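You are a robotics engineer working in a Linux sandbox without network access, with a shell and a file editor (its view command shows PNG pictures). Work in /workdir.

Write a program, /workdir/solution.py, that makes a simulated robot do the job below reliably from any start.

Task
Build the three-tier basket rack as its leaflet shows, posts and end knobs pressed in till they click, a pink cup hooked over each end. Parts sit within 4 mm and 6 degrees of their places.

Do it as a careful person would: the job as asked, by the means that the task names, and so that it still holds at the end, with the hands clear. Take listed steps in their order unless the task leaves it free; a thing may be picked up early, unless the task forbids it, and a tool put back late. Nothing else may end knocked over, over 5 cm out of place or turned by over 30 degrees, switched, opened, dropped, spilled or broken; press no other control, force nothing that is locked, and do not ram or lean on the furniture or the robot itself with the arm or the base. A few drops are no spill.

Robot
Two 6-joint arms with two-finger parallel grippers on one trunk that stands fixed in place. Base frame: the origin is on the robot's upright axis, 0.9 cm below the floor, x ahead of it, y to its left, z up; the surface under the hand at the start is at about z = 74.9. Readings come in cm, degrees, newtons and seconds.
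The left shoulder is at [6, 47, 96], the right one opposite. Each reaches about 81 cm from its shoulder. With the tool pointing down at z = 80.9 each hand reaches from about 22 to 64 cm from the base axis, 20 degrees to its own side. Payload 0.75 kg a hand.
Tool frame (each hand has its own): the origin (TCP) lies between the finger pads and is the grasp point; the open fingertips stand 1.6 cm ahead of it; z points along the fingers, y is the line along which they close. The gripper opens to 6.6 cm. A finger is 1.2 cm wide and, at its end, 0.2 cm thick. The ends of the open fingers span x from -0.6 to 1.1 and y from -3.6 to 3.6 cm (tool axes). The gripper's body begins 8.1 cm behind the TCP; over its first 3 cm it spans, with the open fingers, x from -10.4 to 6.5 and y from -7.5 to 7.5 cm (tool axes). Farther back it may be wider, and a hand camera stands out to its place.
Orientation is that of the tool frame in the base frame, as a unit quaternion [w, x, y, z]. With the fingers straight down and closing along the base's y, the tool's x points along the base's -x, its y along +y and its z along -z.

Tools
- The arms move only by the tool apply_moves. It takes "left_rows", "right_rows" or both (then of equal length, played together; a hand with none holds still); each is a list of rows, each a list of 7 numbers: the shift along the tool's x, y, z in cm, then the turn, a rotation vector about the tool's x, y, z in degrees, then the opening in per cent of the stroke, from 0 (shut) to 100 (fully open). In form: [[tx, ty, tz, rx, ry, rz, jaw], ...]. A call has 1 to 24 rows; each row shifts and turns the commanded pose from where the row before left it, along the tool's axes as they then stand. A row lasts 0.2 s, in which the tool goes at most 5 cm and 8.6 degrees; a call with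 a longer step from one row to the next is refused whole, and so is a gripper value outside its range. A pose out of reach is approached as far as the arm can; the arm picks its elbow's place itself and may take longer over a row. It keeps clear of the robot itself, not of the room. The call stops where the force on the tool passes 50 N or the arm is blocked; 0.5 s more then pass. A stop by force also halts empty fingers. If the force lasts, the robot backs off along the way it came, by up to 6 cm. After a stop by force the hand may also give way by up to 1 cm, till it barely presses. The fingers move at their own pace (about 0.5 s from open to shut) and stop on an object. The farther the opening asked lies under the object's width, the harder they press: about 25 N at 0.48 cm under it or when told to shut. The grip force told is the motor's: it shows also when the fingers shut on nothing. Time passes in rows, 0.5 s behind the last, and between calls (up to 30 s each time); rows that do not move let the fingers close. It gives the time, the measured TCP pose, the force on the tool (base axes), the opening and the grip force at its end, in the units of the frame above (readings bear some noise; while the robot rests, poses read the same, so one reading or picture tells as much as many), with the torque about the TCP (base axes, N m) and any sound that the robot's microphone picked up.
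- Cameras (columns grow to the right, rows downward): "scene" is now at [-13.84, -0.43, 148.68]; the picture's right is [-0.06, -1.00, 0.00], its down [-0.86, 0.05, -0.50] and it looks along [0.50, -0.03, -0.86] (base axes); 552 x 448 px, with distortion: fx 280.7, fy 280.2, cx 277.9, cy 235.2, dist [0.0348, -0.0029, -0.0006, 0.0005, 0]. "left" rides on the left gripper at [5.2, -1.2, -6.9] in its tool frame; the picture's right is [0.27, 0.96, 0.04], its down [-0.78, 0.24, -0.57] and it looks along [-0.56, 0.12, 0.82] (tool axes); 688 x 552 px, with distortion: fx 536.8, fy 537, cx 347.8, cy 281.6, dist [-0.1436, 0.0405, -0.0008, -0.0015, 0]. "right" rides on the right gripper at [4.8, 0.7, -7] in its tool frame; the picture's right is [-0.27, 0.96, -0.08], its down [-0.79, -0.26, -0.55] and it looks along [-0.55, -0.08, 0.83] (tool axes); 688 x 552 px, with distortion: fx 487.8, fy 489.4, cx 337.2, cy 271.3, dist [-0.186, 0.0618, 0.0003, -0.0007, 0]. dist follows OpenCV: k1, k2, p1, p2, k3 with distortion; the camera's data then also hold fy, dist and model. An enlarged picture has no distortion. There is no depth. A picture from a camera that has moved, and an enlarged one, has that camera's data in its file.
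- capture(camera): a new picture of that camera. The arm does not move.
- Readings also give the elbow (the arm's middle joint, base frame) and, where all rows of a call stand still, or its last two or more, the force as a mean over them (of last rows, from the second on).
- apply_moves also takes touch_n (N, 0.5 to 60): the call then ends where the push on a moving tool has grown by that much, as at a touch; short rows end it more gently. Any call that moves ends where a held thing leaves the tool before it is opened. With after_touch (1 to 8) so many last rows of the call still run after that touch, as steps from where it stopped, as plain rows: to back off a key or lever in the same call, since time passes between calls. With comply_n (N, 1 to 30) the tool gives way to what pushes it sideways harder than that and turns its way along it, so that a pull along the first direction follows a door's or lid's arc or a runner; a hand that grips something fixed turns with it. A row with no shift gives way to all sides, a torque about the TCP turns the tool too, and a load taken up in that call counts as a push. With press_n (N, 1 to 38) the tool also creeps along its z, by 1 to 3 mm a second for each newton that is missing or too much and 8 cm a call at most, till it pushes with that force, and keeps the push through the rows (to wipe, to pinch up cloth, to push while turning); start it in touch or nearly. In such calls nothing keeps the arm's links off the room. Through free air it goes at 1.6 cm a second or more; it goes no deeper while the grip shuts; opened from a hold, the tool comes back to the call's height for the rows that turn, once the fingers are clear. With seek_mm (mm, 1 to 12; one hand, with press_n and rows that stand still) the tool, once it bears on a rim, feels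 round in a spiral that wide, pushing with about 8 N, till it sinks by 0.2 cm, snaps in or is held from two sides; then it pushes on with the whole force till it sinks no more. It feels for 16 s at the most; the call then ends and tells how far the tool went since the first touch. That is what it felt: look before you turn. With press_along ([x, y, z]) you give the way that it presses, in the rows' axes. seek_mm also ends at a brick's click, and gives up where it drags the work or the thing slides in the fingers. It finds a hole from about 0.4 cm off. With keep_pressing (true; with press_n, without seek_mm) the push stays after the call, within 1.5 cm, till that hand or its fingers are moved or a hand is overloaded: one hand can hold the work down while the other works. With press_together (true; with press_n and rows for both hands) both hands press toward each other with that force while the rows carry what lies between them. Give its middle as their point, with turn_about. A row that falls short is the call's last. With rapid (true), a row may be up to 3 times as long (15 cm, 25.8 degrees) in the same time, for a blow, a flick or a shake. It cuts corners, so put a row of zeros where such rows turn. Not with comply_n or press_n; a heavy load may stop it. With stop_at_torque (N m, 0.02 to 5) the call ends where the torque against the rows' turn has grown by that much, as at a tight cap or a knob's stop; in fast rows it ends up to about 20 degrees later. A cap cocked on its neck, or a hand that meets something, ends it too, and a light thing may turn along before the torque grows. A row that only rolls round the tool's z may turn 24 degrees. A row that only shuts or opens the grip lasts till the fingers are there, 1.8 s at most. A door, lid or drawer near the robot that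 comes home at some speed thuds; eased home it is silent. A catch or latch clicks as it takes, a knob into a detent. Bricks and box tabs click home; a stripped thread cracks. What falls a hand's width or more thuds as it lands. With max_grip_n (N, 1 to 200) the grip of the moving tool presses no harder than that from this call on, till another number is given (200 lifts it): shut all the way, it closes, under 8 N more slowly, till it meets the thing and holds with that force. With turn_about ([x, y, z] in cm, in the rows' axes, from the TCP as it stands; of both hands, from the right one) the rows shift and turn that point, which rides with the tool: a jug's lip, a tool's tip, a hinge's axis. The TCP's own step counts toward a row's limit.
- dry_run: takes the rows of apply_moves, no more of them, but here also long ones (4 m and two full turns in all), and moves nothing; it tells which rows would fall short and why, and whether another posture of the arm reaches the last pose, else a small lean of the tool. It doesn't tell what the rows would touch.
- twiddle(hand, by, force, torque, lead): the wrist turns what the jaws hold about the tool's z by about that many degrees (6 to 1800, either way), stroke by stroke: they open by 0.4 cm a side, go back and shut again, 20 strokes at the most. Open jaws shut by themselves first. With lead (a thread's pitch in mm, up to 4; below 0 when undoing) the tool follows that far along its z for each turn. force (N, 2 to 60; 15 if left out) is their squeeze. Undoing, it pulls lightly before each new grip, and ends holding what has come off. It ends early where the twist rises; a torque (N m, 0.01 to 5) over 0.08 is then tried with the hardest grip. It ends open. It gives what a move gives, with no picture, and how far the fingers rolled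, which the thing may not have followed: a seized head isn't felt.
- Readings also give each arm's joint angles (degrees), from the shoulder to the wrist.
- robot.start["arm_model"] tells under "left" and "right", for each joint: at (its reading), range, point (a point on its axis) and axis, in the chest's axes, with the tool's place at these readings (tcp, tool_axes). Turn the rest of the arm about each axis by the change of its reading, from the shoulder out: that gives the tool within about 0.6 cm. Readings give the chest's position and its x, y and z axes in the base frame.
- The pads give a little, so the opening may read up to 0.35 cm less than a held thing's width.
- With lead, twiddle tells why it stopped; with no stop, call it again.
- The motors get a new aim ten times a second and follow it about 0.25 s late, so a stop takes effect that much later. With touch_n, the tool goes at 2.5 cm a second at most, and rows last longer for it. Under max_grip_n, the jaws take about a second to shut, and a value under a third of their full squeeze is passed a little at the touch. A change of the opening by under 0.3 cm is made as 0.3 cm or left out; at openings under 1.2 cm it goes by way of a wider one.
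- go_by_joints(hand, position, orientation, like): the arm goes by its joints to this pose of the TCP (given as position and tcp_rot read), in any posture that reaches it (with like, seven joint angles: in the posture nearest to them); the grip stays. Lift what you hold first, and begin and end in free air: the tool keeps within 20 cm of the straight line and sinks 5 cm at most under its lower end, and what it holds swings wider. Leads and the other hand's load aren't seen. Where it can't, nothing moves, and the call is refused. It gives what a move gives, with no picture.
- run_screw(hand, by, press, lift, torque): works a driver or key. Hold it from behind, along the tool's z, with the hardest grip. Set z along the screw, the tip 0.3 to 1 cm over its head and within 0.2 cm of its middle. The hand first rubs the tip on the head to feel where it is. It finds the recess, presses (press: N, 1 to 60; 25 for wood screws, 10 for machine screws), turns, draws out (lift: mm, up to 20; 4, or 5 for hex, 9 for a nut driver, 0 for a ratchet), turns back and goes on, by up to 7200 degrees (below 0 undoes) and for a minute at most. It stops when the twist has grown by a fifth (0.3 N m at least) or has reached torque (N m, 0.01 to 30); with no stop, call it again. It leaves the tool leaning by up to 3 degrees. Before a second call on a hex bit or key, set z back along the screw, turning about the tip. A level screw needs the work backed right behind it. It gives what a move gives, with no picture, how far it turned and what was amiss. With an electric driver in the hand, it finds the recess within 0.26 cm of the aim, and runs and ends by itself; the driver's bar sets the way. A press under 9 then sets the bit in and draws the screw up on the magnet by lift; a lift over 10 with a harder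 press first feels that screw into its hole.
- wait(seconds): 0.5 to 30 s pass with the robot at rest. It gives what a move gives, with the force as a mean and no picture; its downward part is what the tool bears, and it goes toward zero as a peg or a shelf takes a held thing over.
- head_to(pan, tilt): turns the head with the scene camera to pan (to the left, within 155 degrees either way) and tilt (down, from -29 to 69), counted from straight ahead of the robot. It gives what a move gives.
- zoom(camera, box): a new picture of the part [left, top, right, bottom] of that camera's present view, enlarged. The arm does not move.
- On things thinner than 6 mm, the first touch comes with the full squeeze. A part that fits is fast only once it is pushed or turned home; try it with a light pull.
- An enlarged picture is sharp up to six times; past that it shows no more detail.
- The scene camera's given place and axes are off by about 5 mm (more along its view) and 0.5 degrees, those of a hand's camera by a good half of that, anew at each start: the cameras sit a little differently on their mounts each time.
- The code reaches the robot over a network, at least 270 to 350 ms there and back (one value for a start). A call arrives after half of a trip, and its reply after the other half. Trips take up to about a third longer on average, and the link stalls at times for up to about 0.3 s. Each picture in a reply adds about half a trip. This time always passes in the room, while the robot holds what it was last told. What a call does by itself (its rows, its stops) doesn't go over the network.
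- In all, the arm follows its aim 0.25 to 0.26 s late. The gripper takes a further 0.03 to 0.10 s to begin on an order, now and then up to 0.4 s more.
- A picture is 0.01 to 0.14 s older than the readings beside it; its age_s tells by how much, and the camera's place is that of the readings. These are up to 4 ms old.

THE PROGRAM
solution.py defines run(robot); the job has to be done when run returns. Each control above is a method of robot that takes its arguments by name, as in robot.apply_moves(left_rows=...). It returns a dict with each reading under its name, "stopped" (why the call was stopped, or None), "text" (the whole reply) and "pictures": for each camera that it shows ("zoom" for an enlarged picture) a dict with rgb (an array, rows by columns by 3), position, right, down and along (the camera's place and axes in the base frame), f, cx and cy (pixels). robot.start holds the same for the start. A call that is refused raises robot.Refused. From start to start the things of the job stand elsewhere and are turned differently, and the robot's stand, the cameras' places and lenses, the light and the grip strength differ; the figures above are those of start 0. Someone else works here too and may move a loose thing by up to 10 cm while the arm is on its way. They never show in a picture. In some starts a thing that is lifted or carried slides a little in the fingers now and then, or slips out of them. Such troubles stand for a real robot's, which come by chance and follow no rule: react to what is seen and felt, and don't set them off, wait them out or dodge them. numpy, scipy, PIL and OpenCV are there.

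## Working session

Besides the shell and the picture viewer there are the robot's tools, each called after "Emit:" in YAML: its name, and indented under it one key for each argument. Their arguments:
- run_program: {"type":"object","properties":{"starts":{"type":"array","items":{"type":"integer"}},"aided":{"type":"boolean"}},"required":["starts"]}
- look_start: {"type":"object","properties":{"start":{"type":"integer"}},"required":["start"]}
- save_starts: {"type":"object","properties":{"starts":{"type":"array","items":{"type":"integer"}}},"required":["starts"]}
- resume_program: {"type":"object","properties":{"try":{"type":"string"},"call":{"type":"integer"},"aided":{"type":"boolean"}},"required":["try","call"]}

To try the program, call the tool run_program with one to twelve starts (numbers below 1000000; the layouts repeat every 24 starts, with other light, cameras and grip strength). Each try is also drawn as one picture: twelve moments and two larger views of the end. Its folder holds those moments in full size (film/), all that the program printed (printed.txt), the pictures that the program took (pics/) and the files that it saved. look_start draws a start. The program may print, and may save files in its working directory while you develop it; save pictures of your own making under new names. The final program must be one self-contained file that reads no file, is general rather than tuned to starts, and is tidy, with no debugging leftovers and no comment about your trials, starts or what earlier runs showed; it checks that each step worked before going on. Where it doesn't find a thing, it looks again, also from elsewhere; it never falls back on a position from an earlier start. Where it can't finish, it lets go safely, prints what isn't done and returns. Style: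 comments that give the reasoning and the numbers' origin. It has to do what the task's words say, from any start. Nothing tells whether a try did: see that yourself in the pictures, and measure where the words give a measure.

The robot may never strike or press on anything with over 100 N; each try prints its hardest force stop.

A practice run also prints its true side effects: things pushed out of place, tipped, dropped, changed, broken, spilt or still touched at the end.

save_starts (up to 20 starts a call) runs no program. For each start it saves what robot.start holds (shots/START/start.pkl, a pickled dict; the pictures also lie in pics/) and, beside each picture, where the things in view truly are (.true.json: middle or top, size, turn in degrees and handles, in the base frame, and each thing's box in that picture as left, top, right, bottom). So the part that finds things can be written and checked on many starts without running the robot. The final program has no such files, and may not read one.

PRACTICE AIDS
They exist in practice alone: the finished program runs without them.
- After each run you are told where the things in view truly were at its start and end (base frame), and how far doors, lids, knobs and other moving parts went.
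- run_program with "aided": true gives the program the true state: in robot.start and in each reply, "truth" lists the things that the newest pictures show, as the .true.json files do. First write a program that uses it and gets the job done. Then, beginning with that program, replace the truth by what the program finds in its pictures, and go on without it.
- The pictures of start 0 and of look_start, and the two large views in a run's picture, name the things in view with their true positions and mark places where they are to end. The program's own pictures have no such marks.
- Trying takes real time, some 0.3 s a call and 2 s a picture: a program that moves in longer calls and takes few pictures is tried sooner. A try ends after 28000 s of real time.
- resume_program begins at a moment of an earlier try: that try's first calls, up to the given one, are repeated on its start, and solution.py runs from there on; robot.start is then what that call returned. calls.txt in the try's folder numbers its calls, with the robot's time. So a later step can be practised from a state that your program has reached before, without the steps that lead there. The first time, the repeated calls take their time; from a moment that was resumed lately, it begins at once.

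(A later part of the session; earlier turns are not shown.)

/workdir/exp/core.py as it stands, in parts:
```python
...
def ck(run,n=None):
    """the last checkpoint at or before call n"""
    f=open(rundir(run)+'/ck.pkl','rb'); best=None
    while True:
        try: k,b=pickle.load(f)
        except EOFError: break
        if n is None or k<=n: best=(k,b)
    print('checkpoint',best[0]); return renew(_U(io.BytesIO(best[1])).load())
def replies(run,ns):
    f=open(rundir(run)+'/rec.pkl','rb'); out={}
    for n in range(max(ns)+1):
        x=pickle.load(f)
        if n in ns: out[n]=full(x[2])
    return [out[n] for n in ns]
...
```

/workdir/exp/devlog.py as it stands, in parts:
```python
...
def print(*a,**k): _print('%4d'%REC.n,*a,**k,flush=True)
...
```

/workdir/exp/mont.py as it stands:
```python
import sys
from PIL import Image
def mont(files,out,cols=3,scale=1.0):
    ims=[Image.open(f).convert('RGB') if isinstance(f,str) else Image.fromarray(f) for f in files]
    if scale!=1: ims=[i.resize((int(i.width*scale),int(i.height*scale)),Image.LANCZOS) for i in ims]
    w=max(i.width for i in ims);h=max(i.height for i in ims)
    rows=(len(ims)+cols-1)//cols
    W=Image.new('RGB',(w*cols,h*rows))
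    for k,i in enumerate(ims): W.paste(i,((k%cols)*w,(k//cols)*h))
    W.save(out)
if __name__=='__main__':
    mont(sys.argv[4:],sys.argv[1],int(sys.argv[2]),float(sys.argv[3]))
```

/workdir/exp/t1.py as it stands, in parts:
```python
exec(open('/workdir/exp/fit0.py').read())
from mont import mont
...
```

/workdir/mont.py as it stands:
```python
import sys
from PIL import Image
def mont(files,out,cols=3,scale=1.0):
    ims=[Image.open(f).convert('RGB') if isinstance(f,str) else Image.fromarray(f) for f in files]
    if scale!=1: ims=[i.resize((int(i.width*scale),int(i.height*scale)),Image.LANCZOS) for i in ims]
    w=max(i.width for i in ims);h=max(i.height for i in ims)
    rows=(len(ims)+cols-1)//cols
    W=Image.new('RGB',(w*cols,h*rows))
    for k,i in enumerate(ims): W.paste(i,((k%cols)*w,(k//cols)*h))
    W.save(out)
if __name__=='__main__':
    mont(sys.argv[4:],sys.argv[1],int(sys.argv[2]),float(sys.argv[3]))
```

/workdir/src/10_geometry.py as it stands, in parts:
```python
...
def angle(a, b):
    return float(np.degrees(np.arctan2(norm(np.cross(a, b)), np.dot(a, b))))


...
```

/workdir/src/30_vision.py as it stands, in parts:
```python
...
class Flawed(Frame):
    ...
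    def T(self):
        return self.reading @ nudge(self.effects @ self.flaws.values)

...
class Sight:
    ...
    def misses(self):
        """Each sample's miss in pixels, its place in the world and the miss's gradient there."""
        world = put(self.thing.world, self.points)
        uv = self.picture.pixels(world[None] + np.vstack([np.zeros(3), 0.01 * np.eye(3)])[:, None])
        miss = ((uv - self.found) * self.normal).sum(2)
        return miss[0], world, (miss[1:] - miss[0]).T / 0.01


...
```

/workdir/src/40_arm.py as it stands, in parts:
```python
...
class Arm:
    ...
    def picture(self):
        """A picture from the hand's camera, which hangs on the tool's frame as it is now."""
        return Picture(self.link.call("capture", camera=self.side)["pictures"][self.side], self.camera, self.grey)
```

```bash
cd /workdir && sed -n 90,221p src/45_finding.py; exp/lg 016_start4 0 100 | head -50
```

```text
class Head:
    """The scene camera. It is turned to the work once and then stays, so its error stays too."""

    def __init__(self, link):
        self.link = link
        link.call("head_to", pan=0, tilt=52)
        self.view = Picture(link.call("capture", camera="scene")["pictures"]["scene"])
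        bare_table = corners(range(24, 34), range(-30, 30, 2), [SURFACE])
        self.grey = np.median(self.view.colours(self.view.pixels(bare_table)), axis=0)
        self.hues = dict(HUES)

    def enlarge(self, centre, share):
        half = self.view.size * share / 2
        centre = np.clip(centre, half, self.view.size - half)
        box = [int(v) for v in np.r_[centre - half, centre + half]]
        return self.link.call("zoom", camera="scene", box=box)["pictures"]["zoom"]

    def zoom(self, things, margin=1.5):
        """An enlarged picture that holds the things, and is still sharp (6 times at most)."""
        uv = self.view.pixels(np.vstack([put(thing.world, thing.shape.points) for thing in things]))
        span = np.ptp(uv, axis=0) + 2 * margin * self.view.per_cm(things[0].middle)
        share = np.clip((span / self.view.size).max(), 1 / 6, 0.99)
        return Picture(self.enlarge((uv.min(0) + uv.max(0)) / 2, share), self.view, self.grey)

    def overview(self):
        return Picture(self.enlarge(self.view.pixels([55, -4, SURFACE]), 0.65), self.view, self.grey)

    def survey(self):
        """The whole place of work as one picture, joined from six that are enlarged four times."""
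        middle = self.view.pixels([48, -4, SURFACE])
        return self.join([self.enlarge(middle + 0.24 * self.view.size * step, 0.25)
                          for step in itertools.product((-1, 0, 1), (-0.5, 0.5))])

    def join(self, tiles):
        f = 4 * self.view.f[0]
        firsts = np.array([-np.array([tile["cx"], tile["cy"]]) * f / tile["f"] for tile in tiles])
        lasts = firsts + [np.array(tile["rgb"].shape[1::-1]) * f / tile["f"] for tile in tiles]
        origin = firsts.min(0)
        size = tuple(int(v) for v in lasts.max(0) - origin)
        rgb = np.zeros((*size[::-1], 3), np.uint8)
        for tile, first in zip(tiles, firsts):
            cv2.warpAffine(tile["rgb"], np.c_[np.eye(2) * f / tile["f"], first - origin], size, rgb,
                           borderMode=cv2.BORDER_TRANSPARENT)
        data = {**tiles[0], "rgb": rgb, "f": f, "fy": f, "cx": -origin[0], "cy": -origin[1]}
        picture = Picture(data, self.view, self.grey)
        if "divider" not in self.hues:
            # Wood and yellow lie only some 17 degrees of hue apart, less than the light shifts both.
            u, v = picture.pixels(corners(np.arange(36, 58, 0.3), np.arange(-42, 36, 0.3), [SURFACE + 2])).astype(int).T
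            hues = picture.hsv[0][v, u][self.stain(picture, "wood")[v, u]]
            split = np.percentile(hues, [20, 85]).mean()
            self.hues.update(wood=(split - 17, split), divider=(split, 70))
        return picture

    def stain(self, picture, kind, shaded=False):
        """Where the picture has a kind's colour. White is told from the table only where it is not shaded."""
        key = self.hues.get(kind, (kind, shaded))
        if key not in picture.stains:
            hue, strength, light = picture.hsv
            if kind in self.hues:
                mask = ((hue - key[0]) % 360 < key[1] - key[0]) & (strength > 0.2) & (strength * light > 0.2)
            elif kind == "short post":
                mask = (strength < 0.3) & (light > (0.3 if shaded else 0.4)) & (light < 1.3)
            else:
                mask = (strength < 0.23) & (light > (0.72 if shaded else 1.15))
            picture.stains[key] = mask
        return picture.stains[key]

    def merit(self, sight, stain):
        """How well a fitted sight is borne out, 1 at best: by its edges and by the colours beside them."""
        picture, thing, shape = sight.picture, sight.thing, sight.thing.shape
        if sight.count < 20:
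            return 0.0
        if isinstance(shape, Pegged) and thing.sunk:
            foot = picture.pixels(put(thing.world, ring(1.7 * shape.scale, 0)))
            if share_in(self.stain(picture, "wood"), foot) < 0.2:
                return 0.0
        inside = min(1.0, share_in(stain, sight.uv - 2.5 * sight.normal) / (0.5 if shape.tint is None else 0.7))
        # White that runs on beyond a knob's outline belongs to its peg, or to some other thing.
        spill = share_in(self.stain(picture, "knob"), sight.uv + 4 * sight.normal) if shape.kind == "knob" else 0.0
        return sight.support * inside - 0.7 * spill

    def search(self, picture, shape, known, cells, ground):
        """Offers what looks like a thing of that shape, the likeliest first, each with its merit.

        known is asked anew after each offer for the things that are accounted for.
        """
        close_by = picture.parent is not self.view
        offered, trials = [], {}

        def unexplained():
            """Its colour outside known things, as it is asked of a loose thing and of one in its holder."""
            free = ~silhouette(picture, [t for t in known() if not isinstance(t.shape, Basket)])
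            return [free & self.stain(picture, shape.kind, shaded) for shaded in (close_by, True)]

        def judge(things):
            stains = unexplained()
            twins = offered + [t.middle for t in known() if t.shape.kind == shape.kind]
            for thing in things:
                thing.T = thing.prior.copy()
                sight = Sight(picture, thing, known())
                refine([sight], (8, 5, 3, 2.5))
                new = all(norm(thing.middle - middle) > 1.2 for middle in twins)
                trials[thing] = self.merit(sight, stains[thing.sunk]) if new else 0.0

        def offers(allowance):
            while trials:
                best = max(trials, key=lambda t: trials[t] - fair_merit(t))
                if trials[best] < fair_merit(best) - allowance:
                    return
                offered.append(best.middle)
                print('   ?', shape.kind, round(trials[best], 2), best.middle, round(angle(best.T[:3, 2], Z)))  # DEV
                yield best, trials.pop(best)
                judge([t for t in trials if trials[t] > 0.3 and norm(t.middle - offered[-1]) < 2 * shape.radius])

        for sunk, poses in stances(shape):
            probe, count = Sight(picture, Thing(shape, pose())), None
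            probe.thing.sunk = sunk
            # A cell gives one guess for each pose, so another pass may find a neighbour.
            while count != len(offered):
                count = len(offered)
                things = [Thing(shape, T) for T in guesses(probe, poses, unexplained()[sunk], cells, ground)[:40]]
                for thing in things:
                    thing.sunk = sunk
                    loosen(thing, 1.0)
                judge(things)
                yield from offers(0.0)
        # From close by, chance makes fewer outlines.
        if close_by:
            yield from offers(0.12)


 19 ? purple 0.78 [57.31 -6.05 79.13] 1
 20 purple [58.86 -6.34 79.91] 0.88 1.0435961888139973
 20 ? green 0.75 [67.27 -42.39 77.17] 0
 21 green [67.37 -42.57 79.09] 0.91 1.0435961888139973
 21 ? blue 0.75 [67.31 19.35 77.23] 0
 22 blue [67.34 19.27 79.18] 0.86 1.0435961888139973
 27 left cal [0.25 1.13 0.33 -2.61 1.04 -1.08] [0.62, 0.94, 0.93] 1.0302
 29 left cal [0.09 0.05 -0.17 0.01 -0.09 -0.32] [0.96, 0.92] 1.0404
 31 left cal [-0.1 -0.02 -0.03 0.13 -0.24 -0.04] [0.85, 0.93] 1.0457
 33 left cal [-0.09 0. -0.03 0.2 0.01 0.03] [0.83, 0.91] 1.0457
 35 left cal [-0.01 -0.01 -0.03 -0.01 0.04 0.03] [0.82, 0.88] 1.0461
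 38 left cal [-0. 0. -0.01 -0. -0. 0.] [0.96] 1.045
 41 left cal [-0.02 0. -0.03 -0.02 -0.02 0.] [0.85, 0.9] 1.0455
 45 right cal [-1.02 0.1 0.27 -0.5 -2.56 0.98] [0.92, 0.87] 1.0465
 48 right cal [0.02 -0.01 0.01 0.09 0.05 0.01] [0.94] 1.0447
 50 right cal [0. -0.01 -0.01 0.03 -0.02 0.02] [0.91] 1.046
 53 right cal [-0. -0. -0. 0. -0. 0.] [0.93] 1.0465
 56 right cal [-0.01 0. -0.02 -0. 0. -0.] [0.76, 0.95] 1.0491
 58 right cal [-0. 0.01 -0. -0. -0. -0.] [0.93] 1.0481
 60 right cal [-0. 0. -0. 0. 0. -0.] [0.94] 1.0477
 67 verge [43.83 -0.1 73.69] -1.1439295965057288 [(1.0, 150)]
 67 mat ends -46.5 33.75
 69 verge [16.92 0.04 73.69] 178.91468012495653 [(0.68, 102)]
 72 lost green [67.57 -42.99 76.72]
 72 ? green 0.98 [67.84 -43.07 77.67] 0
 72 ? cup 1.0 [44.71 -39.53 78.32] 0
 72 ? cup 0.97 [53.05 -40.64 78.07] 1
 72 ? divider 1.0 [47.01 -25.73 77.31] 1
 72 ? divider 0.99 [49.44 -26.82 77.3] 1
 72 ? divider 0.9 [55.57 -27.25 77.28] 1
 72 ? divider 0.7 [56.27 -28.01 75.94] 45
 72 ? long post 1.0 [49.92 11.52 80.05] 0
 72 ? long post 1.0 [49.39 17.01 80.05] 0
 72 ? long post 0.98 [55.52 12.03 80.] 0
 72 ? long post 0.99 [54.96 17.51 80.04] 0
 72 ? short post 1.0 [48.93 22.47 78.89] 0
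 72 ? short post 0.95 [48.35 27.96 78.9] 0
 72 ? short post 1.0 [53.86 28.47 78.89] 0
 72 ? short post 1.0 [54.37 22.99 78.89] 0
 72 ? knob 1.0 [46.82 -9.08 76.69] 0
 72 ? knob 1.0 [47.03 1.53 76.69] 0
 72 ? knob 1.0 [46.93 -3.78 76.68] 0
 72 ? knob 1.0 [47.2 6.33 76.45] 91
 76 studied [55.98 -27.73 73.96] 35 -6 0.4 3.6 3
 76 ? divider 0.68 [57.3 -28.81 74.71] 90
 80 studied [57.53 -28.9 73.97] 89 -2 0.28 3.6 3
 80 ? divider 0.61 [56.23 -25.2 76.16] 45
 86 studied [53.29 -24.95 79.04] 44 -3 0.38 3.6 3
 91 studied [46.59 6.32 76.04] 95 29 0.8 0 3
 95 lost divider [49.64 -26.83 77.3]
```

```bash
cd /workdir && cat > /tmp/a.py <<'E'
import sys; sys.path[:0]=['/workdir','/workdir/exp']
from core import *
import core
run='016_start4'
b=ck(run,95); B=b.bench
print(B.scale,B.table)
for s in B.calibration[:3]:
    m=s.misses()[0]
    print(s.thing.shape.kind,s.thing.T[:3,3],angle(s.thing.T[:3,2],Z),s.count,s.support,np.percentile(abs(m),[10,50,90]), s.picture.f,s.picture.c, s.picture.T[:3], sep=' | ')
for s in B.calibration[3:]:
    m=s.misses()[0]
    print(s.thing.shape.kind,s.count,round(s.support,2),np.percentile(abs(m),[10,50,90]))
for r in replies(run,[20,21,22,23,24,25]):
    p=r['pictures']['zoom']; print({k:v for k,v in p.items() if k!='rgb'}, p['rgb'].shape)
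E
python3 /tmp/a.py; ls runs/016_start4 shots | head -40; cat shots/4/*scene*.true.json | head -c 1500
```

```text
checkpoint 95
1.0470314063250132 73.69345201043716
purple | [58.89 -6.65 79.72] | 0.0016498042193124913 | 460 | 0.9124727845191956 | [ 1.73 12.52 14.46] | [1732.1 1732.1] | [166.9 427.7] | [[1. 0. 0. 0.]
 [0. 1. 0. 0.]
 [0. 0. 1. 0.]]
green | [ 67.5  -42.96  78.88] | 0.04987520289710014 | 452 | 0.2798347771167755 | [0.4  2.3  3.52] | [1752.8 1752.8] | [-424.8  511.7] | [[1. 0. 0. 0.]
 [0. 1. 0. 0.]
 [0. 0. 1. 0.]]
blue | [67.48 19.05 78.85] | 0.19468568832771152 | 452 | 0.34526777267456055 | [0.44 1.91 3.36] | [1732.1 1732.1] | [602.8 511.3] | [[1. 0. 0. 0.]
 [0. 1. 0. 0.]
 [0. 0. 1. 0.]]
green 75 0.94 [0.07 0.39 1.28]
blue 173 0.93 [0.08 0.25 0.96]
purple 457 0.96 [0.04 0.32 1.  ]
green 325 0.92 [0.12 0.5  1.07]
purple 114 0.85 [0.04 0.18 2.76]
blue 280 0.93 [0.05 0.3  1.04]
purple 337 0.83 [0.05 0.29 2.29]
blue 288 0.91 [0.08 0.32 1.15]
purple 414 0.82 [0.03 0.21 2.25]
blue 282 0.88 [0.11 0.34 1.49]
blue 245 0.96 [0.1  0.41 1.05]
purple 242 0.85 [0.04 0.16 2.17]
blue 287 0.9 [0.06 0.28 1.16]
purple 246 0.92 [0.05 0.21 1.12]
blue 107 0.87 [0.14 0.49 1.71]
green 391 0.94 [0.05 0.31 1.16]
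green 387 0.91 [0.05 0.36 1.24]
green 241 0.93 [0.03 0.18 1.08]
purple 121 0.76 [0.06 0.39 2.68]
green 281 0.95 [0.05 0.24 1.07]
green 328 0.93 [0.06 0.33 1.26]
green 340 0.94 [0.07 0.33 0.79]
{'position': array([-12.96,   0.  , 149.68]), 'right': array([ 0., -1.,  0.]), 'down': array([-0.79, -0.  , -0.62]), 'along': array([ 0.62,  0.  , -0.79]), 'f': 1732.1, 'cx': 166.9, 'cy': 427.7, 'age_s': 0.031} (449, 552, 3)
{'position': array([-12.96,   0.  , 149.68]), 'right': array([ 0., -1.,  0.]), 'down': array([-0.79, -0.  , -0.62]), 'along': array([ 0.62,  0.  , -0.79]), 'f': 1734.0, 'cx': -423.4, 'cy': 523.4, 'age_s': 0.035} (449, 552, 3)
{'position': array([-12.96,   0.  , 149.68]), 'right': array([ 0., -1.,  0.]), 'down': array([-0.79, -0.  , -0.62]), 'along': array([ 0.62,  0.  , -0.79]), 'f': 1734.0, 'cx': 603.1, 'cy': 523.4, 'age_s': 0.025} (449, 552, 3)
{'position': array([-12.96,   0.  , 149.68]), 'right': array([ 0., -1.,  0.]), 'down': array([-0.79, -0.  , -0.62]), 'along': array([ 0.62,  0.  , -0.79]), 'f': 1732.1, 'cx': 166.9, 'cy': 427.7, 'age_s': 0.03} (449, 552, 3)
{'position': array([-12.96,   0.  , 149.68]), 'right': array([ 0., -1.,  0.]), 'down': array([-0.79, -0.  , -0.62]), 'along': array([ 0.62,  0.  , -0.79]), 'f': 1752.8, 'cx': -424.8, 'cy': 511.7, 'age_s': 0.038} (449, 552, 3)
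{'position': array([-12.96,   0.  , 149.68]), 'right': array([ 0., -1.,  0.]), 'down': array([-0.79, -0.  , -0.62]), 'along': array([ 0.62,  0.  , -0.79]), 'f': 1732.1, 'cx': 602.8, 'cy': 511.3, 'age_s': 0.049} (449, 552, 3)
runs/016_start4:
calls.txt
ck.pkl
film
film.png
log.txt
pics
printed.txt
rec.pkl
solution.py

shots:
0
1
10
11
12
13
14
15
16
17
18
19
2
20
21
22
23
24
29
3
4
48
5
6
7
8
9cat: 'shots/4/*scene*.true.json': No such file or directory
```

```bash
cd /workdir && cat src/60_handling.py
```

```text
# ----------------------------------------------------------------------------
# Handling: taking a part, setting it into a seat, and pressing it home.
# ----------------------------------------------------------------------------

Plan = collections.namedtuple("Plan", "cost arm pick opening seat")
NO_PLAN = Plan(6.0, None, None, None, None)


class Seat(Frame):
    """Where a part is to go, within the basket that carries it or in the world.

    entry is the height over the seat at which the part first meets it, and
    aside how far the part keeps off sideways (in the seat's axes) till then.
    """

    def __init__(self, T, parent=None, entry=0.0, aside=(0, 0, 0), cost=0.0):
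        super().__init__(T, parent=parent)
        self.entry, self.aside, self.cost = entry, aside, cost


def likes(shape, T):
    """All poses in which the shape looks as it does in T."""
    return [T @ spun(degrees) for degrees in shape.turns]


def nearest_like(shape, T, near):
    if isinstance(shape, Pegged):
        return pose(T[:3, 3], swing(near[:3, 2], T[:3, 2]) @ near[:3, :3])
    return min(likes(shape, T), key=lambda like: norm(gap(near, like)[3:]))


def height_of(thing):
    return put(thing.world, thing.shape.points)[:, 2].max()


class Handler:
    def __init__(self, bench):
        self.bench, self.link = bench, bench.link

    def takings(self, part, bound):
        """Ways to take a part, each with its grip, that cost less than what bound() tells at the time."""
        bench, shape = self.bench, part.shape
        for grip_cost, grip in sorted(shape.grips(), key=lambda pair: pair[0]):
            for arm in bench.arms if grip_cost < bound() else ():
                picks = [T @ grip for T in likes(shape, part.world)]
                best = NO_PLAN._replace(cost=bound())
                for spare in (2.0, 1.3, 0.8):
                    cost, pick = bench.best_pose(arm, picks, shape.girth + spare, bound=best.cost - grip_cost - 0.01,
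                                                 taking=part)
                    if pick is not None:
                        best = Plan(grip_cost + cost, arm, pick, shape.girth + spare, None)
                if best.arm:
                    yield best, grip

    def plans(self, part, seats):
        """For each seat, the easiest arm and grip that take the part and bring it there."""
        best = [NO_PLAN] * len(seats)
        # A way that is much harder than the easiest is as good as none.
        for taking, grip in self.takings(part, lambda: min(max(p.cost for p in best), min(p.cost for p in best) + 2)):
            for k, seat in enumerate(seats):
                spent = taking.cost + seat.cost
                cost, place = self.place_pose(taking.arm, part, grip, seat, best[k].cost - spent)
                if place is not None:
                    best[k] = taking._replace(cost=spent + cost, seat=seat)
        return best

    def plan(self, part, seats):
        return min(self.plans(part, seats), key=lambda plan: plan.cost) if seats else NO_PLAN

    def place_pose(self, arm, part, grip, seat, bound=np.inf):
        poses = [T @ grip for T in likes(part.shape, seat.world)] if bound > 0 else []
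        return self.bench.best_pose(arm, poses, part.shape.girth + 0.9, [part], bound, seat.entry + 2)

    # --- looking

    def look(self, arm, *things):
        return [arm.picture(), self.bench.head.zoom([thing for thing in things if thing])]

    def follow_held(self, pictures, part):
        """Fits a held part in the fingers; tells whether it is seen there."""
        # The pads centre and square a part across them; along them it may slide and swing.
        M = np.kron(np.eye(2), part.T[:3, :3].T)
        M[:3, 3:] = part.T[:3, :3].T @ np.radians(np.cross(np.eye(3), part.T[:3, 3]).T)
        best, before = (0.55, None), part.T
        for slack in (1, 4):
            part.expect(before, M @ np.diag(np.square(slack * np.array([0.3, 0.08, 0.3, 1.5, 3, 1.5]))) @ M.T)
            sights = self.bench.sights(pictures, [part])
            locate(sights, 1 + slack / 2)
            print('   held', gap(part.prior, part.T), [(round(s.support, 2), s.count) for s in sights])  # DEV
            best = max(best, (support(sights) - 0.02 * slack, part.T), key=lambda fit: fit[0])
            if best[0] > 0.72:
                break
        part.expect(before if best[1] is None else best[1])
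        return best[1] is not None

    def follow_rack(self, pictures, top):
        """Fits the rack, which slides a little as it is worked on, by its top basket; tells whether that is seen."""
        if top is None:
            return True
        root = top.chain()[-1]
        root.expect(root.T, [0.3, 0.3, 0.02, 0.03, 0.03, 1.5])
        sights = self.bench.sights(pictures, [top])
        locate(sights, 1.5, enough=0.8)
        print('   rack', gap(root.prior, root.T)[[0, 1, 5]], [(round(s.support, 2), s.count) for s in sights])  # DEV
        seen = support(sights) > 0.6 and sum(sight.count for sight in sights) > 80
        root.expect(root.T if seen else root.prior)
        return seen

    # --- taking

    def grasp(self, part, plan):
        """Looks at the part again from just above, and shuts the fingers on it."""
        bench, arm, shape = self.bench, plan.arm, part.shape
        grip = inv(part.world) @ plan.pick
        clear = height_of(part) - plan.pick[2, 3] + 2.2
        bench.travel(arm, self.over(arm, plan.pick, clear + 5), plan.opening)
        arm.steer(self.over(arm, plan.pick, clear + 1))
        self.look_at_resting(arm, part)
        pick = nearest_like(shape, part.T, plan.pick @ inv(grip)) @ grip
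        if bench.clearance(arm, pick, plan.opening) < -0.1:
            raise Setback(f"there is no room to take the {shape.kind} as it lies")
        arm.steer(raised(pick, clear - 0.2))
        # Each step sideways also lets the arm sink a little, so the last ones aim a shade too high.
        for height in (clear / 2, 0.7, 0.25, 0.08, 0.03):
            miss = (arm.tool.T - pick)[:3, 3]
            if norm(miss[:2]) > (0.15 if miss[2] > -0.05 else 0.3) or miss[2] > 0.15:
                arm.steer(raised(pick, min(height, miss[2])))
        print('   at pick', (arm.tool.T - pick)[:3, 3], gap(pick, arm.tool.T)[3:], arm.force)  # DEV
        if norm((arm.tool.T - pick)[:3, 3]) > 0.6:
            raise Setback(f"the fingers do not get round the {shape.kind}")
        arm.play([], 0, rest=3)
        print('   shut', arm.width, round(shape.girth, 2))  # DEV
        if not self.grips_on(arm, shape):
            raise Setback(f"the fingers missed the {shape.kind}")

    def look_at_resting(self, arm, part):
        bench = self.bench
        mates = [t for t in bench.loose() if t.sunk and part.sunk and type(t.shape) is type(part.shape)
                 and t is not part and norm(t.middle - part.middle) < 18]
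        pictures = self.look(arm, part, *mates)
        for thing in [part] + mates:
            loosen(thing, 0.4)
            sights = bench.sights(pictures, [thing])
            locate(sights, 1.0, tries=6 if thing is part else 2)
            seen = support(sights) > (0.6 if thing is part else 0.75)
            if thing is part: print('   seen', thing.middle - put(thing.prior, thing.shape.middle), gap(thing.prior, thing.T)[3:], [(round(s.support, 2), s.count) for s in sights])  # DEV
            thing.expect(thing.T if seen else thing.prior)
            if thing is part and not seen:
                bench.lose(part)
                raise Setback(f"the {part.shape.kind} is not where it was")

    @staticmethod
    def grips_on(arm, shape):
        """The pads give by up to 3.5 mm, by less on thin walls."""
        return max(0.25 * shape.girth, shape.girth - 0.45) < arm.width < shape.girth + 0.45

    @staticmethod
    def over(arm, T, height):
        """T raised by height, or as far as the arm reaches."""
        while height > 0 and arm.stretch(arm.reading_for(raised(T, height))) > WRIST_REACH:
            height -= 0.5
        return raised(T, height)

    def take(self, part, plan):
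        arm = plan.arm
        print(f'TAKE {part.shape.kind} t={self.link.state["time"]} {arm.side} cost {plan.cost:.2f} open {plan.opening:.1f} tilt {angle(plan.pick[:3, 2], -Z):.0f}', part.middle, '->', plan.seat.world[:3, 3], arm.joints(plan.pick).round())  # DEV
        self.grasp(part, plan)
        part.origin = Seat(part.T, entry=1.5 * part.sunk)
        part.expect(inv(arm.tool.T) @ part.T)
        part.parent, part.sunk, arm.held = arm.tool, False, part
        start = arm.tool.T
        arm.steer(raised(start, 2.0), pace=0.4)
        print('   lifted', (arm.tool.T - start)[:3, 3], gap(start, arm.tool.T)[3:], arm.force)  # DEV
        arm.steer(self.over(arm, start, 7.0))
        if not self.grips_on(arm, part.shape):
            raise Setback(f"the {part.shape.kind} slipped out of the fingers")

    # --- placing

    def seat_pose(self, arm, seat, height=0.0, aside=False):
        """The tool's pose with the held part so high over its seat."""
        part = arm.held
        target = nearest_like(part.shape, seat.world @ pose(np.multiply(seat.aside, aside)), part.world)
        return raised(target, height) @ inv(part.T)

    def misfit(self, arm, seat):
        """How far sideways the held part's lowest points lie off their places, and how high it is."""
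        part = arm.held
        target = nearest_like(part.shape, seat.world, part.world)
        heights = put(target, part.shape.points)[:, 2]
        feet = part.shape.points[heights < heights.min() + 0.3]
        off = put(part.world, feet) - put(target, feet)
        return norm(off[:, :2], axis=1).max(), off[:, 2].mean(), feet.mean(0)

    def approach(self, arm, seat, height):
        """Steers the held part's foot to a height over the seat; a slight lean is left alone."""
        goal = self.seat_pose(arm, seat, height)
        foot = put(arm.held.T, self.misfit(arm, seat)[2])
        lean = np.clip(gap(goal, arm.tool.T)[3:], -0.25, 0.25)
        arm.steer(goal @ pose(foot, turn(lean)) @ pose(-foot), pace=0.5)

    def bring(self, arm, seat):
        """Carries the held part to a little over its seat."""
        part = arm.held
        place = self.place_pose(arm, part, inv(part.T), seat)[1]
        if place is None:
            raise Setback(f"the {part.shape.kind} cannot be set in as it is held")
        self.bench.travel(arm, self.over(arm, pose(seat.world[:3, :3] @ seat.aside * 4) @ place, seat.entry + 5))

    def take_aim(self, arm, seat):
        """Looks at the held part and at the rack; if that has gone, it searches for it and comes back."""
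        pictures = self.look(arm, arm.held, seat.parent)
        if not self.grips_on(arm, arm.held.shape) or not self.follow_held(pictures, arm.held):
            raise Setback(f"the {arm.held.shape.kind} is not seen in the fingers")
        if not self.follow_rack(pictures, seat.parent):
            here = inv(seat.world) @ arm.tool.T
            arm.steer(self.over(arm, arm.tool.T, 4))
            self.find_rack(seat.parent)
            self.bench.travel(arm, self.over(arm, seat.world @ here, 4))
            arm.steer(seat.world @ here)

    def find_rack(self, top):
        """Searches for the rack by its top basket."""
        bench, root = self.bench, top.chain()[-1]
        bench.park()
        if self.follow_rack([bench.head.zoom([top])], top):
            return
        foot = top.world[2, 3] - top.shape.height
        found, _ = next(bench.head.search(bench.head.overview(), top.shape, list, CELLS, lambda *_: foot), (None, 0))
        if not found:
            raise Setback("the rack is not seen")
        T = nearest_like(top.shape, found.T, top.world) @ inv(top.world) @ root.T
        root.expect(pose([*T[:2, 3], root.T[2, 3]]) @ spun(heading(T[:3, 0])))

    def insert(self, arm, seat):
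        """Lowers the held part into its seat; where it lands on a rim, it lifts it and aims anew."""
        part = arm.held
        tolerance = 0.3 if not seat.entry else 0.16 if isinstance(part.shape, (Basket, Cup)) else 0.09
        self.take_aim(arm, seat)
        for _ in range(6):
            arm.steer(self.seat_pose(arm, seat, seat.entry + 1.3, aside=True))
            if seat.entry:
                self.take_aim(arm, seat)
            for step in range(7):
                off, height, _ = self.misfit(arm, seat)
                if step and (off < tolerance and height < seat.entry + 0.65 or height < seat.entry + 0.1):
                    break
                self.approach(arm, seat, min(seat.entry + (0.4 if step else 0.75), height - 0.06))
            print('   aligned', step, np.round(self.misfit(arm, seat)[:2], 2), round(arm.lead, 2), arm.force)  # DEV
            if self.lower(arm, seat):
                return
            arm.steer(self.seat_pose(arm, seat, seat.entry + 2.3), pace=0.5)
        raise Setback(f"the {part.shape.kind} does not go into its seat")

    def lower(self, arm, seat):
        """Goes down till the part bears on something with a few newtons; tells whether it is in its seat then."""
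        free_lead, free_force = arm.lead, arm.force[2]
        height = self.misfit(arm, seat)[1]
        for _ in range(20):
            inside = height < seat.entry - 0.4
            step = np.clip(height - 0.15, 0.3, 1.0) if inside else 0.45
            self.approach(arm, seat, height - step)
            before, height = height, self.misfit(arm, seat)[1]
            print('     down', np.round(self.misfit(arm, seat)[:2], 2), round(arm.lead - free_lead, 2), round(arm.force[2] - free_force, 1), self.link.clicks)  # DEV
            if before - height < step / 2 and (arm.force[2] - free_force > 4 or free_lead - arm.lead > 1.8):
                break
            # A seat that guides the part lets it drop the last bit by itself; pushing would only shift the rack.
            if height < (0.27 if seat.entry else -1.0):
                break
        return height < 0.7

    def let_go(self, arm):
        """Opens as far as there is room, and rises clear of the part."""
        bench, start, part = self.bench, arm.tool.T, arm.held
        widths = [part.shape.girth + spare for spare in (2.0, 1.4, 0.9)]
        rooms = [bench.clearance(arm, start, width, far=0.3) for width in widths]
        arm.play([], next(w for w, room in zip(widths, rooms) if room > rooms[-1] - 0.05), rest=3)
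        part.expect(part.world)
        part.parent = arm.held = None
        clear = height_of(part) - start[2, 3] + 2.2
        arm.steer(self.over(arm, start, clear), pace=0.7)
        arm.steer(self.over(arm, start, clear + 3))

    def sits(self, arm, part, seat, limits):
        """Whether the part lies within limits (cm, degrees) of its seat; if it seems not to, other views decide."""
        def off():
            error = gap(nearest_like(part.shape, seat.world, part.world), part.world)
            # The cameras look down and tell heights least well, and no part can lie below its seat.
            return np.array([norm([*error[:2], max(error[2] - 0.15, 0)]), norm(error[3:])])

        bench, pictures = self.bench, self.look(arm, part, seat.parent)
        self.follow_rack(pictures, seat.parent)
        released = part.T
        # A seat that guides the part has most likely taken it; else it lies about where it was let go.
        for guided in (True, False)[not seat.entry:]:
            if guided:
                part.expect(nearest_like(part.shape, seat.world, released), [0.12, 0.12, 0.15, 1, 1, 1])
            else:
                loosen(part, 0.3)
            sights = bench.sights(pictures, [part])
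            locate(sights, 1.0)
            print('   seated', guided, gap(nearest_like(part.shape, seat.world, part.world), part.world), [(round(s.support, 2), s.count) for s in sights])  # DEV
            seen = support(sights) > (0.72 if guided else 0.6)
            part.expect(part.T if seen else released)
            if seen and (off() <= limits).all():
                return True
        if not bench.study(part, pictures[1]):
            bench.lose(part)
            return False
        return (off() <= limits).all()

    # --- pressing

    def press(self, part):
        """Presses a post or knob in with shut fingertips, harder step by step; tells whether it clicked.

        Fingers that hold it would slide down onto the socket, and might pull it out again.
        """
        bench, top = self.bench, put(part.world, [0, 0, part.shape.points[:, 2].max()])
        tips = pose([0.5, 0, 1.6])
        poses = [pose(top, turn(Z * yaw) @ turn(Y * tilt) @ DOWN) @ inv(tips)
                 for tilt in (0, -10, 10) for yaw in range(0, 360, 15)]
        options = [(*bench.best_pose(arm, some, 0, [part]), extra + 0.2 * arm.at_home, arm)
                   for arm in bench.arms for extra, some in ((0, poses[:24]), (0.4, poses[24:]))]
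        _, T, _, arm = min(options, key=lambda option: option[0] + option[2])
        if T is None:
            raise Setback(f"the {part.shape.kind} cannot be reached")
        bench.travel(arm, raised(T, 4), 0)
        for height in (1.2, 0.5, 0.3, 0.2):
            if norm((arm.tool.T - T)[:2, 3]) > 0.1 or (arm.tool.T - T)[2, 3] > 0.7:
                arm.steer(raised(T, height))
        clicks, aim = self.link.clicks, arm.aim
        print('   PRESS', arm.side, arm.joints(T).round(), (arm.tool.T - T)[:3, 3])  # DEV
        arm.steer(raised(T, -0.3), pace=0.4)
        # Push fits take up to 28 N. The robot stops at 50 N, and friction adds to what it reads.
        for _ in range(14):
            miss = (arm.tool.T - T)[:3, 3]
            if self.link.clicks > clicks or arm.force[2] > 39 or norm(arm.force) > 43 or norm(miss) > 0.8:
                break
            back = arm.tool.T @ nudge(0.6 * gap(arm.tool.T, T))
            arm.steer(raised(back, arm.tool.T[2, 3] - back[2, 3]), push=4.5)
            print('     press', (arm.tool.T - T)[:3, 3], round(arm.lead, 2), arm.force, self.link.clicks)  # DEV
        arm.play(between(arm.aim, aim, 1.0))
        arm.steer(raised(T, 4))
        if self.link.clicks <= clicks:
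            bench.misgivings.append(T)
        return self.link.clicks > clicks
```

```bash
cd /workdir && cat src/70_building.py
```

```text
# ----------------------------------------------------------------------------
# Building the rack, step by step as the leaflet shows it.
# ----------------------------------------------------------------------------

# After the purple basket: what is fitted, and to which basket.
LEAFLET = [("divider", "purple"), ("long post", "purple"), ("green", "purple"), ("divider", "green"),
           ("short post", "green"), ("blue", "green"), ("knob", "blue"), ("cup", "blue")]
TRIES = 8


def seats_for(kind, basket):
    s = basket.shape.scale
    if kind == "divider":
        # It stands on the floor, between two ribs on each long wall.
        depth = Basket.DEPTH * s
        return [Seat(pose([x * s, 0, 1.9 * s - depth]) @ spun(90), basket, depth) for x in Basket.SLOTS]
    if kind == "cup":
        # Outside a short wall, which lies in the middle of the hook's gap.
        return [Seat(spun(end) @ pose([-12.65 * s, 0, -0.07 * s]), basket, 1.5 * s, -0.6 * X) for end in (0, 180)]
    if kind in Basket.COLOURS:
        posts = Pegged.LENGTHS["long post" if kind == "green" else "short post"]
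        return [Seat(pose([0, 0, (posts + 4) * s]), basket, 1.4 * s)]
    return [Seat(pose(socket), basket, 1.4 * s) for socket in basket.shape.sockets]


class Builder:
    def __init__(self, robot):
        self.link = Link(robot)
        self.bench = Bench(self.link)
        self.handler = Handler(self.bench)
        self.site = None
        self.baskets = {}
        self.steps = [("purple", None)] + LEAFLET
        self.seats = []

    def build(self):
        self.bench.prepare()
        self.site = self.choose_site()
        self.assemble()

    def assemble(self):
        while self.steps:
            kind, to = self.steps[0]
            if to is None:
                self.persist(self.make_room)
                self.persist(self.set_base)
                self.persist(self.make_room)
            else:
                self.seats = self.seats or seats_for(kind, self.baskets[to])
                self.persist(self.fit, kind, self.seats)
                self.persist(self.press_home)
            if not self.seats:
                self.steps.pop(0)
        self.bench.park()

    def persist(self, step, *arguments):
        for attempt in range(TRIES):
            try:
                if attempt:
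                    self.recover()
                return step(*arguments)
            except Setback as setback:
                print(f"Setback: {setback}")
                self.bench.misgivings += [arm.tool.T for arm in self.bench.arms if not arm.at_home]
                if attempt == TRIES - 1:
                    raise

    def recover(self):
        self.free_hands()
        self.bench.look_around()

    def free_hands(self):
        """Sets down what the hands still hold, and draws them back."""
        bench, handler = self.bench, self.handler
        for arm in bench.arms:
            if arm.held and not handler.grips_on(arm, arm.held.shape):
                bench.lose(arm.held)
                arm.held = None
            if not arm.at_home:
                arm.resync()
                if not arm.held:
                    arm.play([], max(arm.opening, arm.width + 0.8), rest=3)
                arm.steer(handler.over(arm, arm.tool.T, 6))
            if arm.held:
                self.put_down(arm)
        bench.park()

    def put_down(self, arm):
        handler, part = self.handler, arm.held
        seats = self.rests(part) + [part.origin] if isinstance(part.shape, Pegged) else [part.origin] + self.rests(part)
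        seat = next((s for s in seats if handler.place_pose(arm, part, inv(part.T), s)[1] is not None), part.origin)
        handler.bring(arm, seat)
        try:
            handler.insert(arm, seat)
        except Setback:
            handler.lower(arm, seat)
        handler.let_go(arm)
        part.sunk = seat.entry > 0

    # --- the place for the rack

    def choose_site(self):
        """The rack is built on the bare strip before the mat: only there do both arms reach all of it."""
        bench = self.bench
        half = 8.25 * bench.scale
        width = -put(inv(bench.mat_edge), bench.table_edge[:3, 3])[0]
        # Room goes to the mat's side, where the hands work, once the feet stand 2 cm from the
        # table's edge and 3.5 cm from the platform, which would hide them from the scene camera.
        before = max(2, PLATFORM.points[:, 0].max() + 3.5 - bench.table_edge[0, 3])
        behind = max(0.5, width / 2 - half, width - 2 * half - before)
        site = bench.mat_edge @ pose([-half - behind, 0, 4.8 * bench.scale]) @ spun(90)
        site[:3, 3] += site[:3, 0] * (2 - site[1, 3])
        print('site', site[:3, 3], 'strip', round(width, 1), 'spare', round(width - 2 * half, 1))  # DEV
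        return Seat(site)

    def rests(self, part):
        """Places where a part can be set down for a while."""
        bench, shape = self.bench, part.shape
        if isinstance(shape, Cup):
            top = self.baskets["blue"]
            floor = -Basket.DEPTH * shape.scale
            return [Seat(raised(resting(shape, turn(Z * yaw)), floor), top) for yaw in range(0, 360, 90)]
        if isinstance(shape, Basket):
            poses = [(0.0, resting(shape, self.site.T[:3, :3]))]
            spots = [(y, 0) for y in (-34, -28, 26, 32)]
        elif isinstance(shape, Pegged):
            poses = [(0.0, resting(shape, np.eye(3)))]
            poses += [(2.0, resting(shape, turn(Z * yaw) @ turn(96 * X))) for yaw in range(0, 360, 45)]
            spots = [(side * y, x) for side in (-1, 1) for y in (26, 31.5, 37) for x in (-4, 1.5)]
        else:
            return []
        seats = []
        for spot in spots:
            at = pose([*put(self.site.T, [*spot, 0])[:2], bench.table])
            crowd = sum(t.shape.kind == shape.kind and t.T[0, 3] < 36 and t.T[1, 3] * np.sign(spot[0]) > 20
                        for t in bench.loose())
            for cost, T in poses:
                cloud = put(raised(at @ T, 2.5), shape.cloud)
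                if bench.room(np.pad(cloud, ((0, 0), (0, 1))), [part]) > 1.4 and not any(
                        norm(t.middle - at[:3, 3]) < 5 for t in bench.things if t is not part):
                    seats.append(Seat(at @ T, cost=cost + 0.6 * (crowd >= 2) + abs(abs(spot[0]) - 33) / 25))
        return sorted(seats, key=lambda seat: seat.cost)

    def make_room(self):
        """Sets aside the posts and knobs that lie on the site, or that the growing rack would shut off."""
        bench = self.bench
        for kind in ("knob", "short post", "long post"):
            baskets = {"purple": Thing(Basket("purple", bench.scale), self.site.T)}
            future = list(baskets.values())
            for earlier, to in itertools.takewhile(lambda step: step[0] != kind, LEAFLET):
                shape = shape_of(earlier, bench.scale)
                future += [Thing(shape, seat.world) for seat in seats_for(earlier, baskets[to])]
                baskets[earlier] = future[-1]
            outline = np.vstack([put(thing.T, thing.shape.points) for thing in future])
            local = put(inv(self.site.T), outline)
            rack = Convex(put(self.site.T, corners(*zip(local.min(0) - 0.7, local.max(0) + 0.7))))
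            seats = seats_for(kind, baskets[dict(LEAFLET)[kind]])
            for part in sorted(bench.loose(kind), key=lambda t: t.middle[0]):
                distance = rack.distance(part.middle)
                if distance > 16:
                    continue
                if distance > 3:
                    plan = self.handler.plan(part, seats)
                    bench.fences.append(rack)
                    shut_off = plan.arm is None or (
                        not any(self.handler.takings(part, lambda: 0.9)) if part.T[2, 2] > 0.9
                        else bench.clearance(plan.arm, raised(plan.pick, 3), plan.opening) < 0.5)
                    bench.fences.pop()
                    if not shut_off:
                        continue
                self.set_aside(part)

    def set_aside(self, part):
        plan = self.handler.plan(part, self.rests(part))
        if plan.arm:
            self.carry(part, plan, (1.0, 8))
        return plan.arm is not None

    def carry(self, part, plan, limits):
        """Tells whether the part has come to lie within limits (cm, degrees) of the plan's seat."""
        handler, arm = self.handler, plan.arm
        self.bench.misgivings.append(plan.pick)
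        handler.take(part, plan)
        handler.bring(arm, plan.seat)
        handler.insert(arm, plan.seat)
        handler.let_go(arm)
        self.bench.misgivings.pop()
        return handler.sits(arm, part, plan.seat, limits)

    # --- the steps

    def urgency(self, part):
        """First what lies amiss on the rack, then what lies or leans, then what may topple."""
        def slotted_with(other):
            """The stand's slots are 3.6 apart and hold dividers in line."""
            x, y, _, _, _, yaw = gap(part.T, nearest_like(part.shape, other.T, part.T))
            return abs(x) < 0.3 and abs(wrap(y, 3.6 * part.shape.scale)) < 0.3 and abs(yaw) < 1.2

        free = isinstance(part.shape, Divider) and sum(map(slotted_with, self.bench.loose("divider"))) < 2
        return norm((part.middle - self.site.T[:3, 3])[:2]) < 14 and not part.sunk, part.T[2, 2] < 0.9, free

    def choose(self, kind, seats):
        """A part of the kind and a plan for it; one that cannot get there in one go is set aside first."""
        for _ in range(4):
            parts = self.bench.loose(kind)
            if not parts:
                raise Setback(f"no {kind} is to be seen")
            # The seats are shared out among all the parts, so that the last one is not left with too hard a one.
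            plans = [self.handler.plans(part, seats) for part in parts]
            pairs = zip(*linear_sum_assignment([[plan.cost ** 2 for plan in row] for row in plans]))
            options = [(parts[i], plans[i][j]) for i, j in pairs if plans[i][j].arm]
            if len(parts) > len(seats):
                options = [(part, plan) for part, row in zip(parts, plans) for plan in row if plan.arm]
            if options:
                return max(options, key=lambda option: (self.urgency(option[0]), -option[1].cost))
            if not any(map(self.set_aside, parts)):
                break
        # What no grip takes may be no part at all, so the next search passes it over.
        for part in self.bench.loose(kind):
            self.bench.lose(part)
            self.bench.suspects.append(part.middle)
        raise Setback(f"no grip brings the {kind} to its place")

    def set_base(self):
        basket, plan = self.choose("purple", [self.site])
        if not self.carry(basket, plan, (1.5, 5)) or angle(basket.T[:3, 2], Z) > 1.5:
            raise Setback("the purple basket does not stand flat on its site")
        basket.expect(pose(basket.T[:3, 3]) @ spun(heading(basket.T[:3, 0])), [1, 1, 1, 0.03, 0.03, 2])
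        self.bench.park()
        self.bench.calibrate([basket], 3)
        self.bench.table = basket.T[2, 3] - basket.shape.height
        basket.fitted = True
        self.baskets["purple"] = basket

    def fit(self, kind, seats):
        part, plan = self.choose(kind, seats)
        seat = plan.seat
        if not self.carry(part, plan, (0.4, 6)):
            raise Setback(f"the {kind} does not sit in its place")
        part.expect(nearest_like(part.shape, seat.T, inv(seat.parent.world) @ part.T))
        part.parent, part.fitted = seat.parent, True
        self.baskets[kind] = part
        seats.remove(seat)

    def press_home(self):
        """Presses the newest posts or knobs till as many have clicked as are fitted."""
        pegged = [t for t in self.bench.things if t.fitted and isinstance(t.shape, Pegged)]
        newest = [t for t in pegged if t.shape.kind == self.steps[0][0]]
        for part in [t for t in newest if not t.clicked] or newest:
            part.clicked = self.link.clicks >= len(pegged) or self.handler.press(part) or part.clicked
            if not part.clicked:
                self.handler.find_rack(part.parent)
                raise Setback(f"the {part.shape.kind} did not click")


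def run(robot):
    builder = Builder(robot)
    try:
        builder.build()
        print("The rack is built.")
    except Setback as setback:
        with contextlib.suppress(Setback):
            builder.free_hands()
        print(f"Given up, since {setback}. Not done: {builder.steps}.")
```

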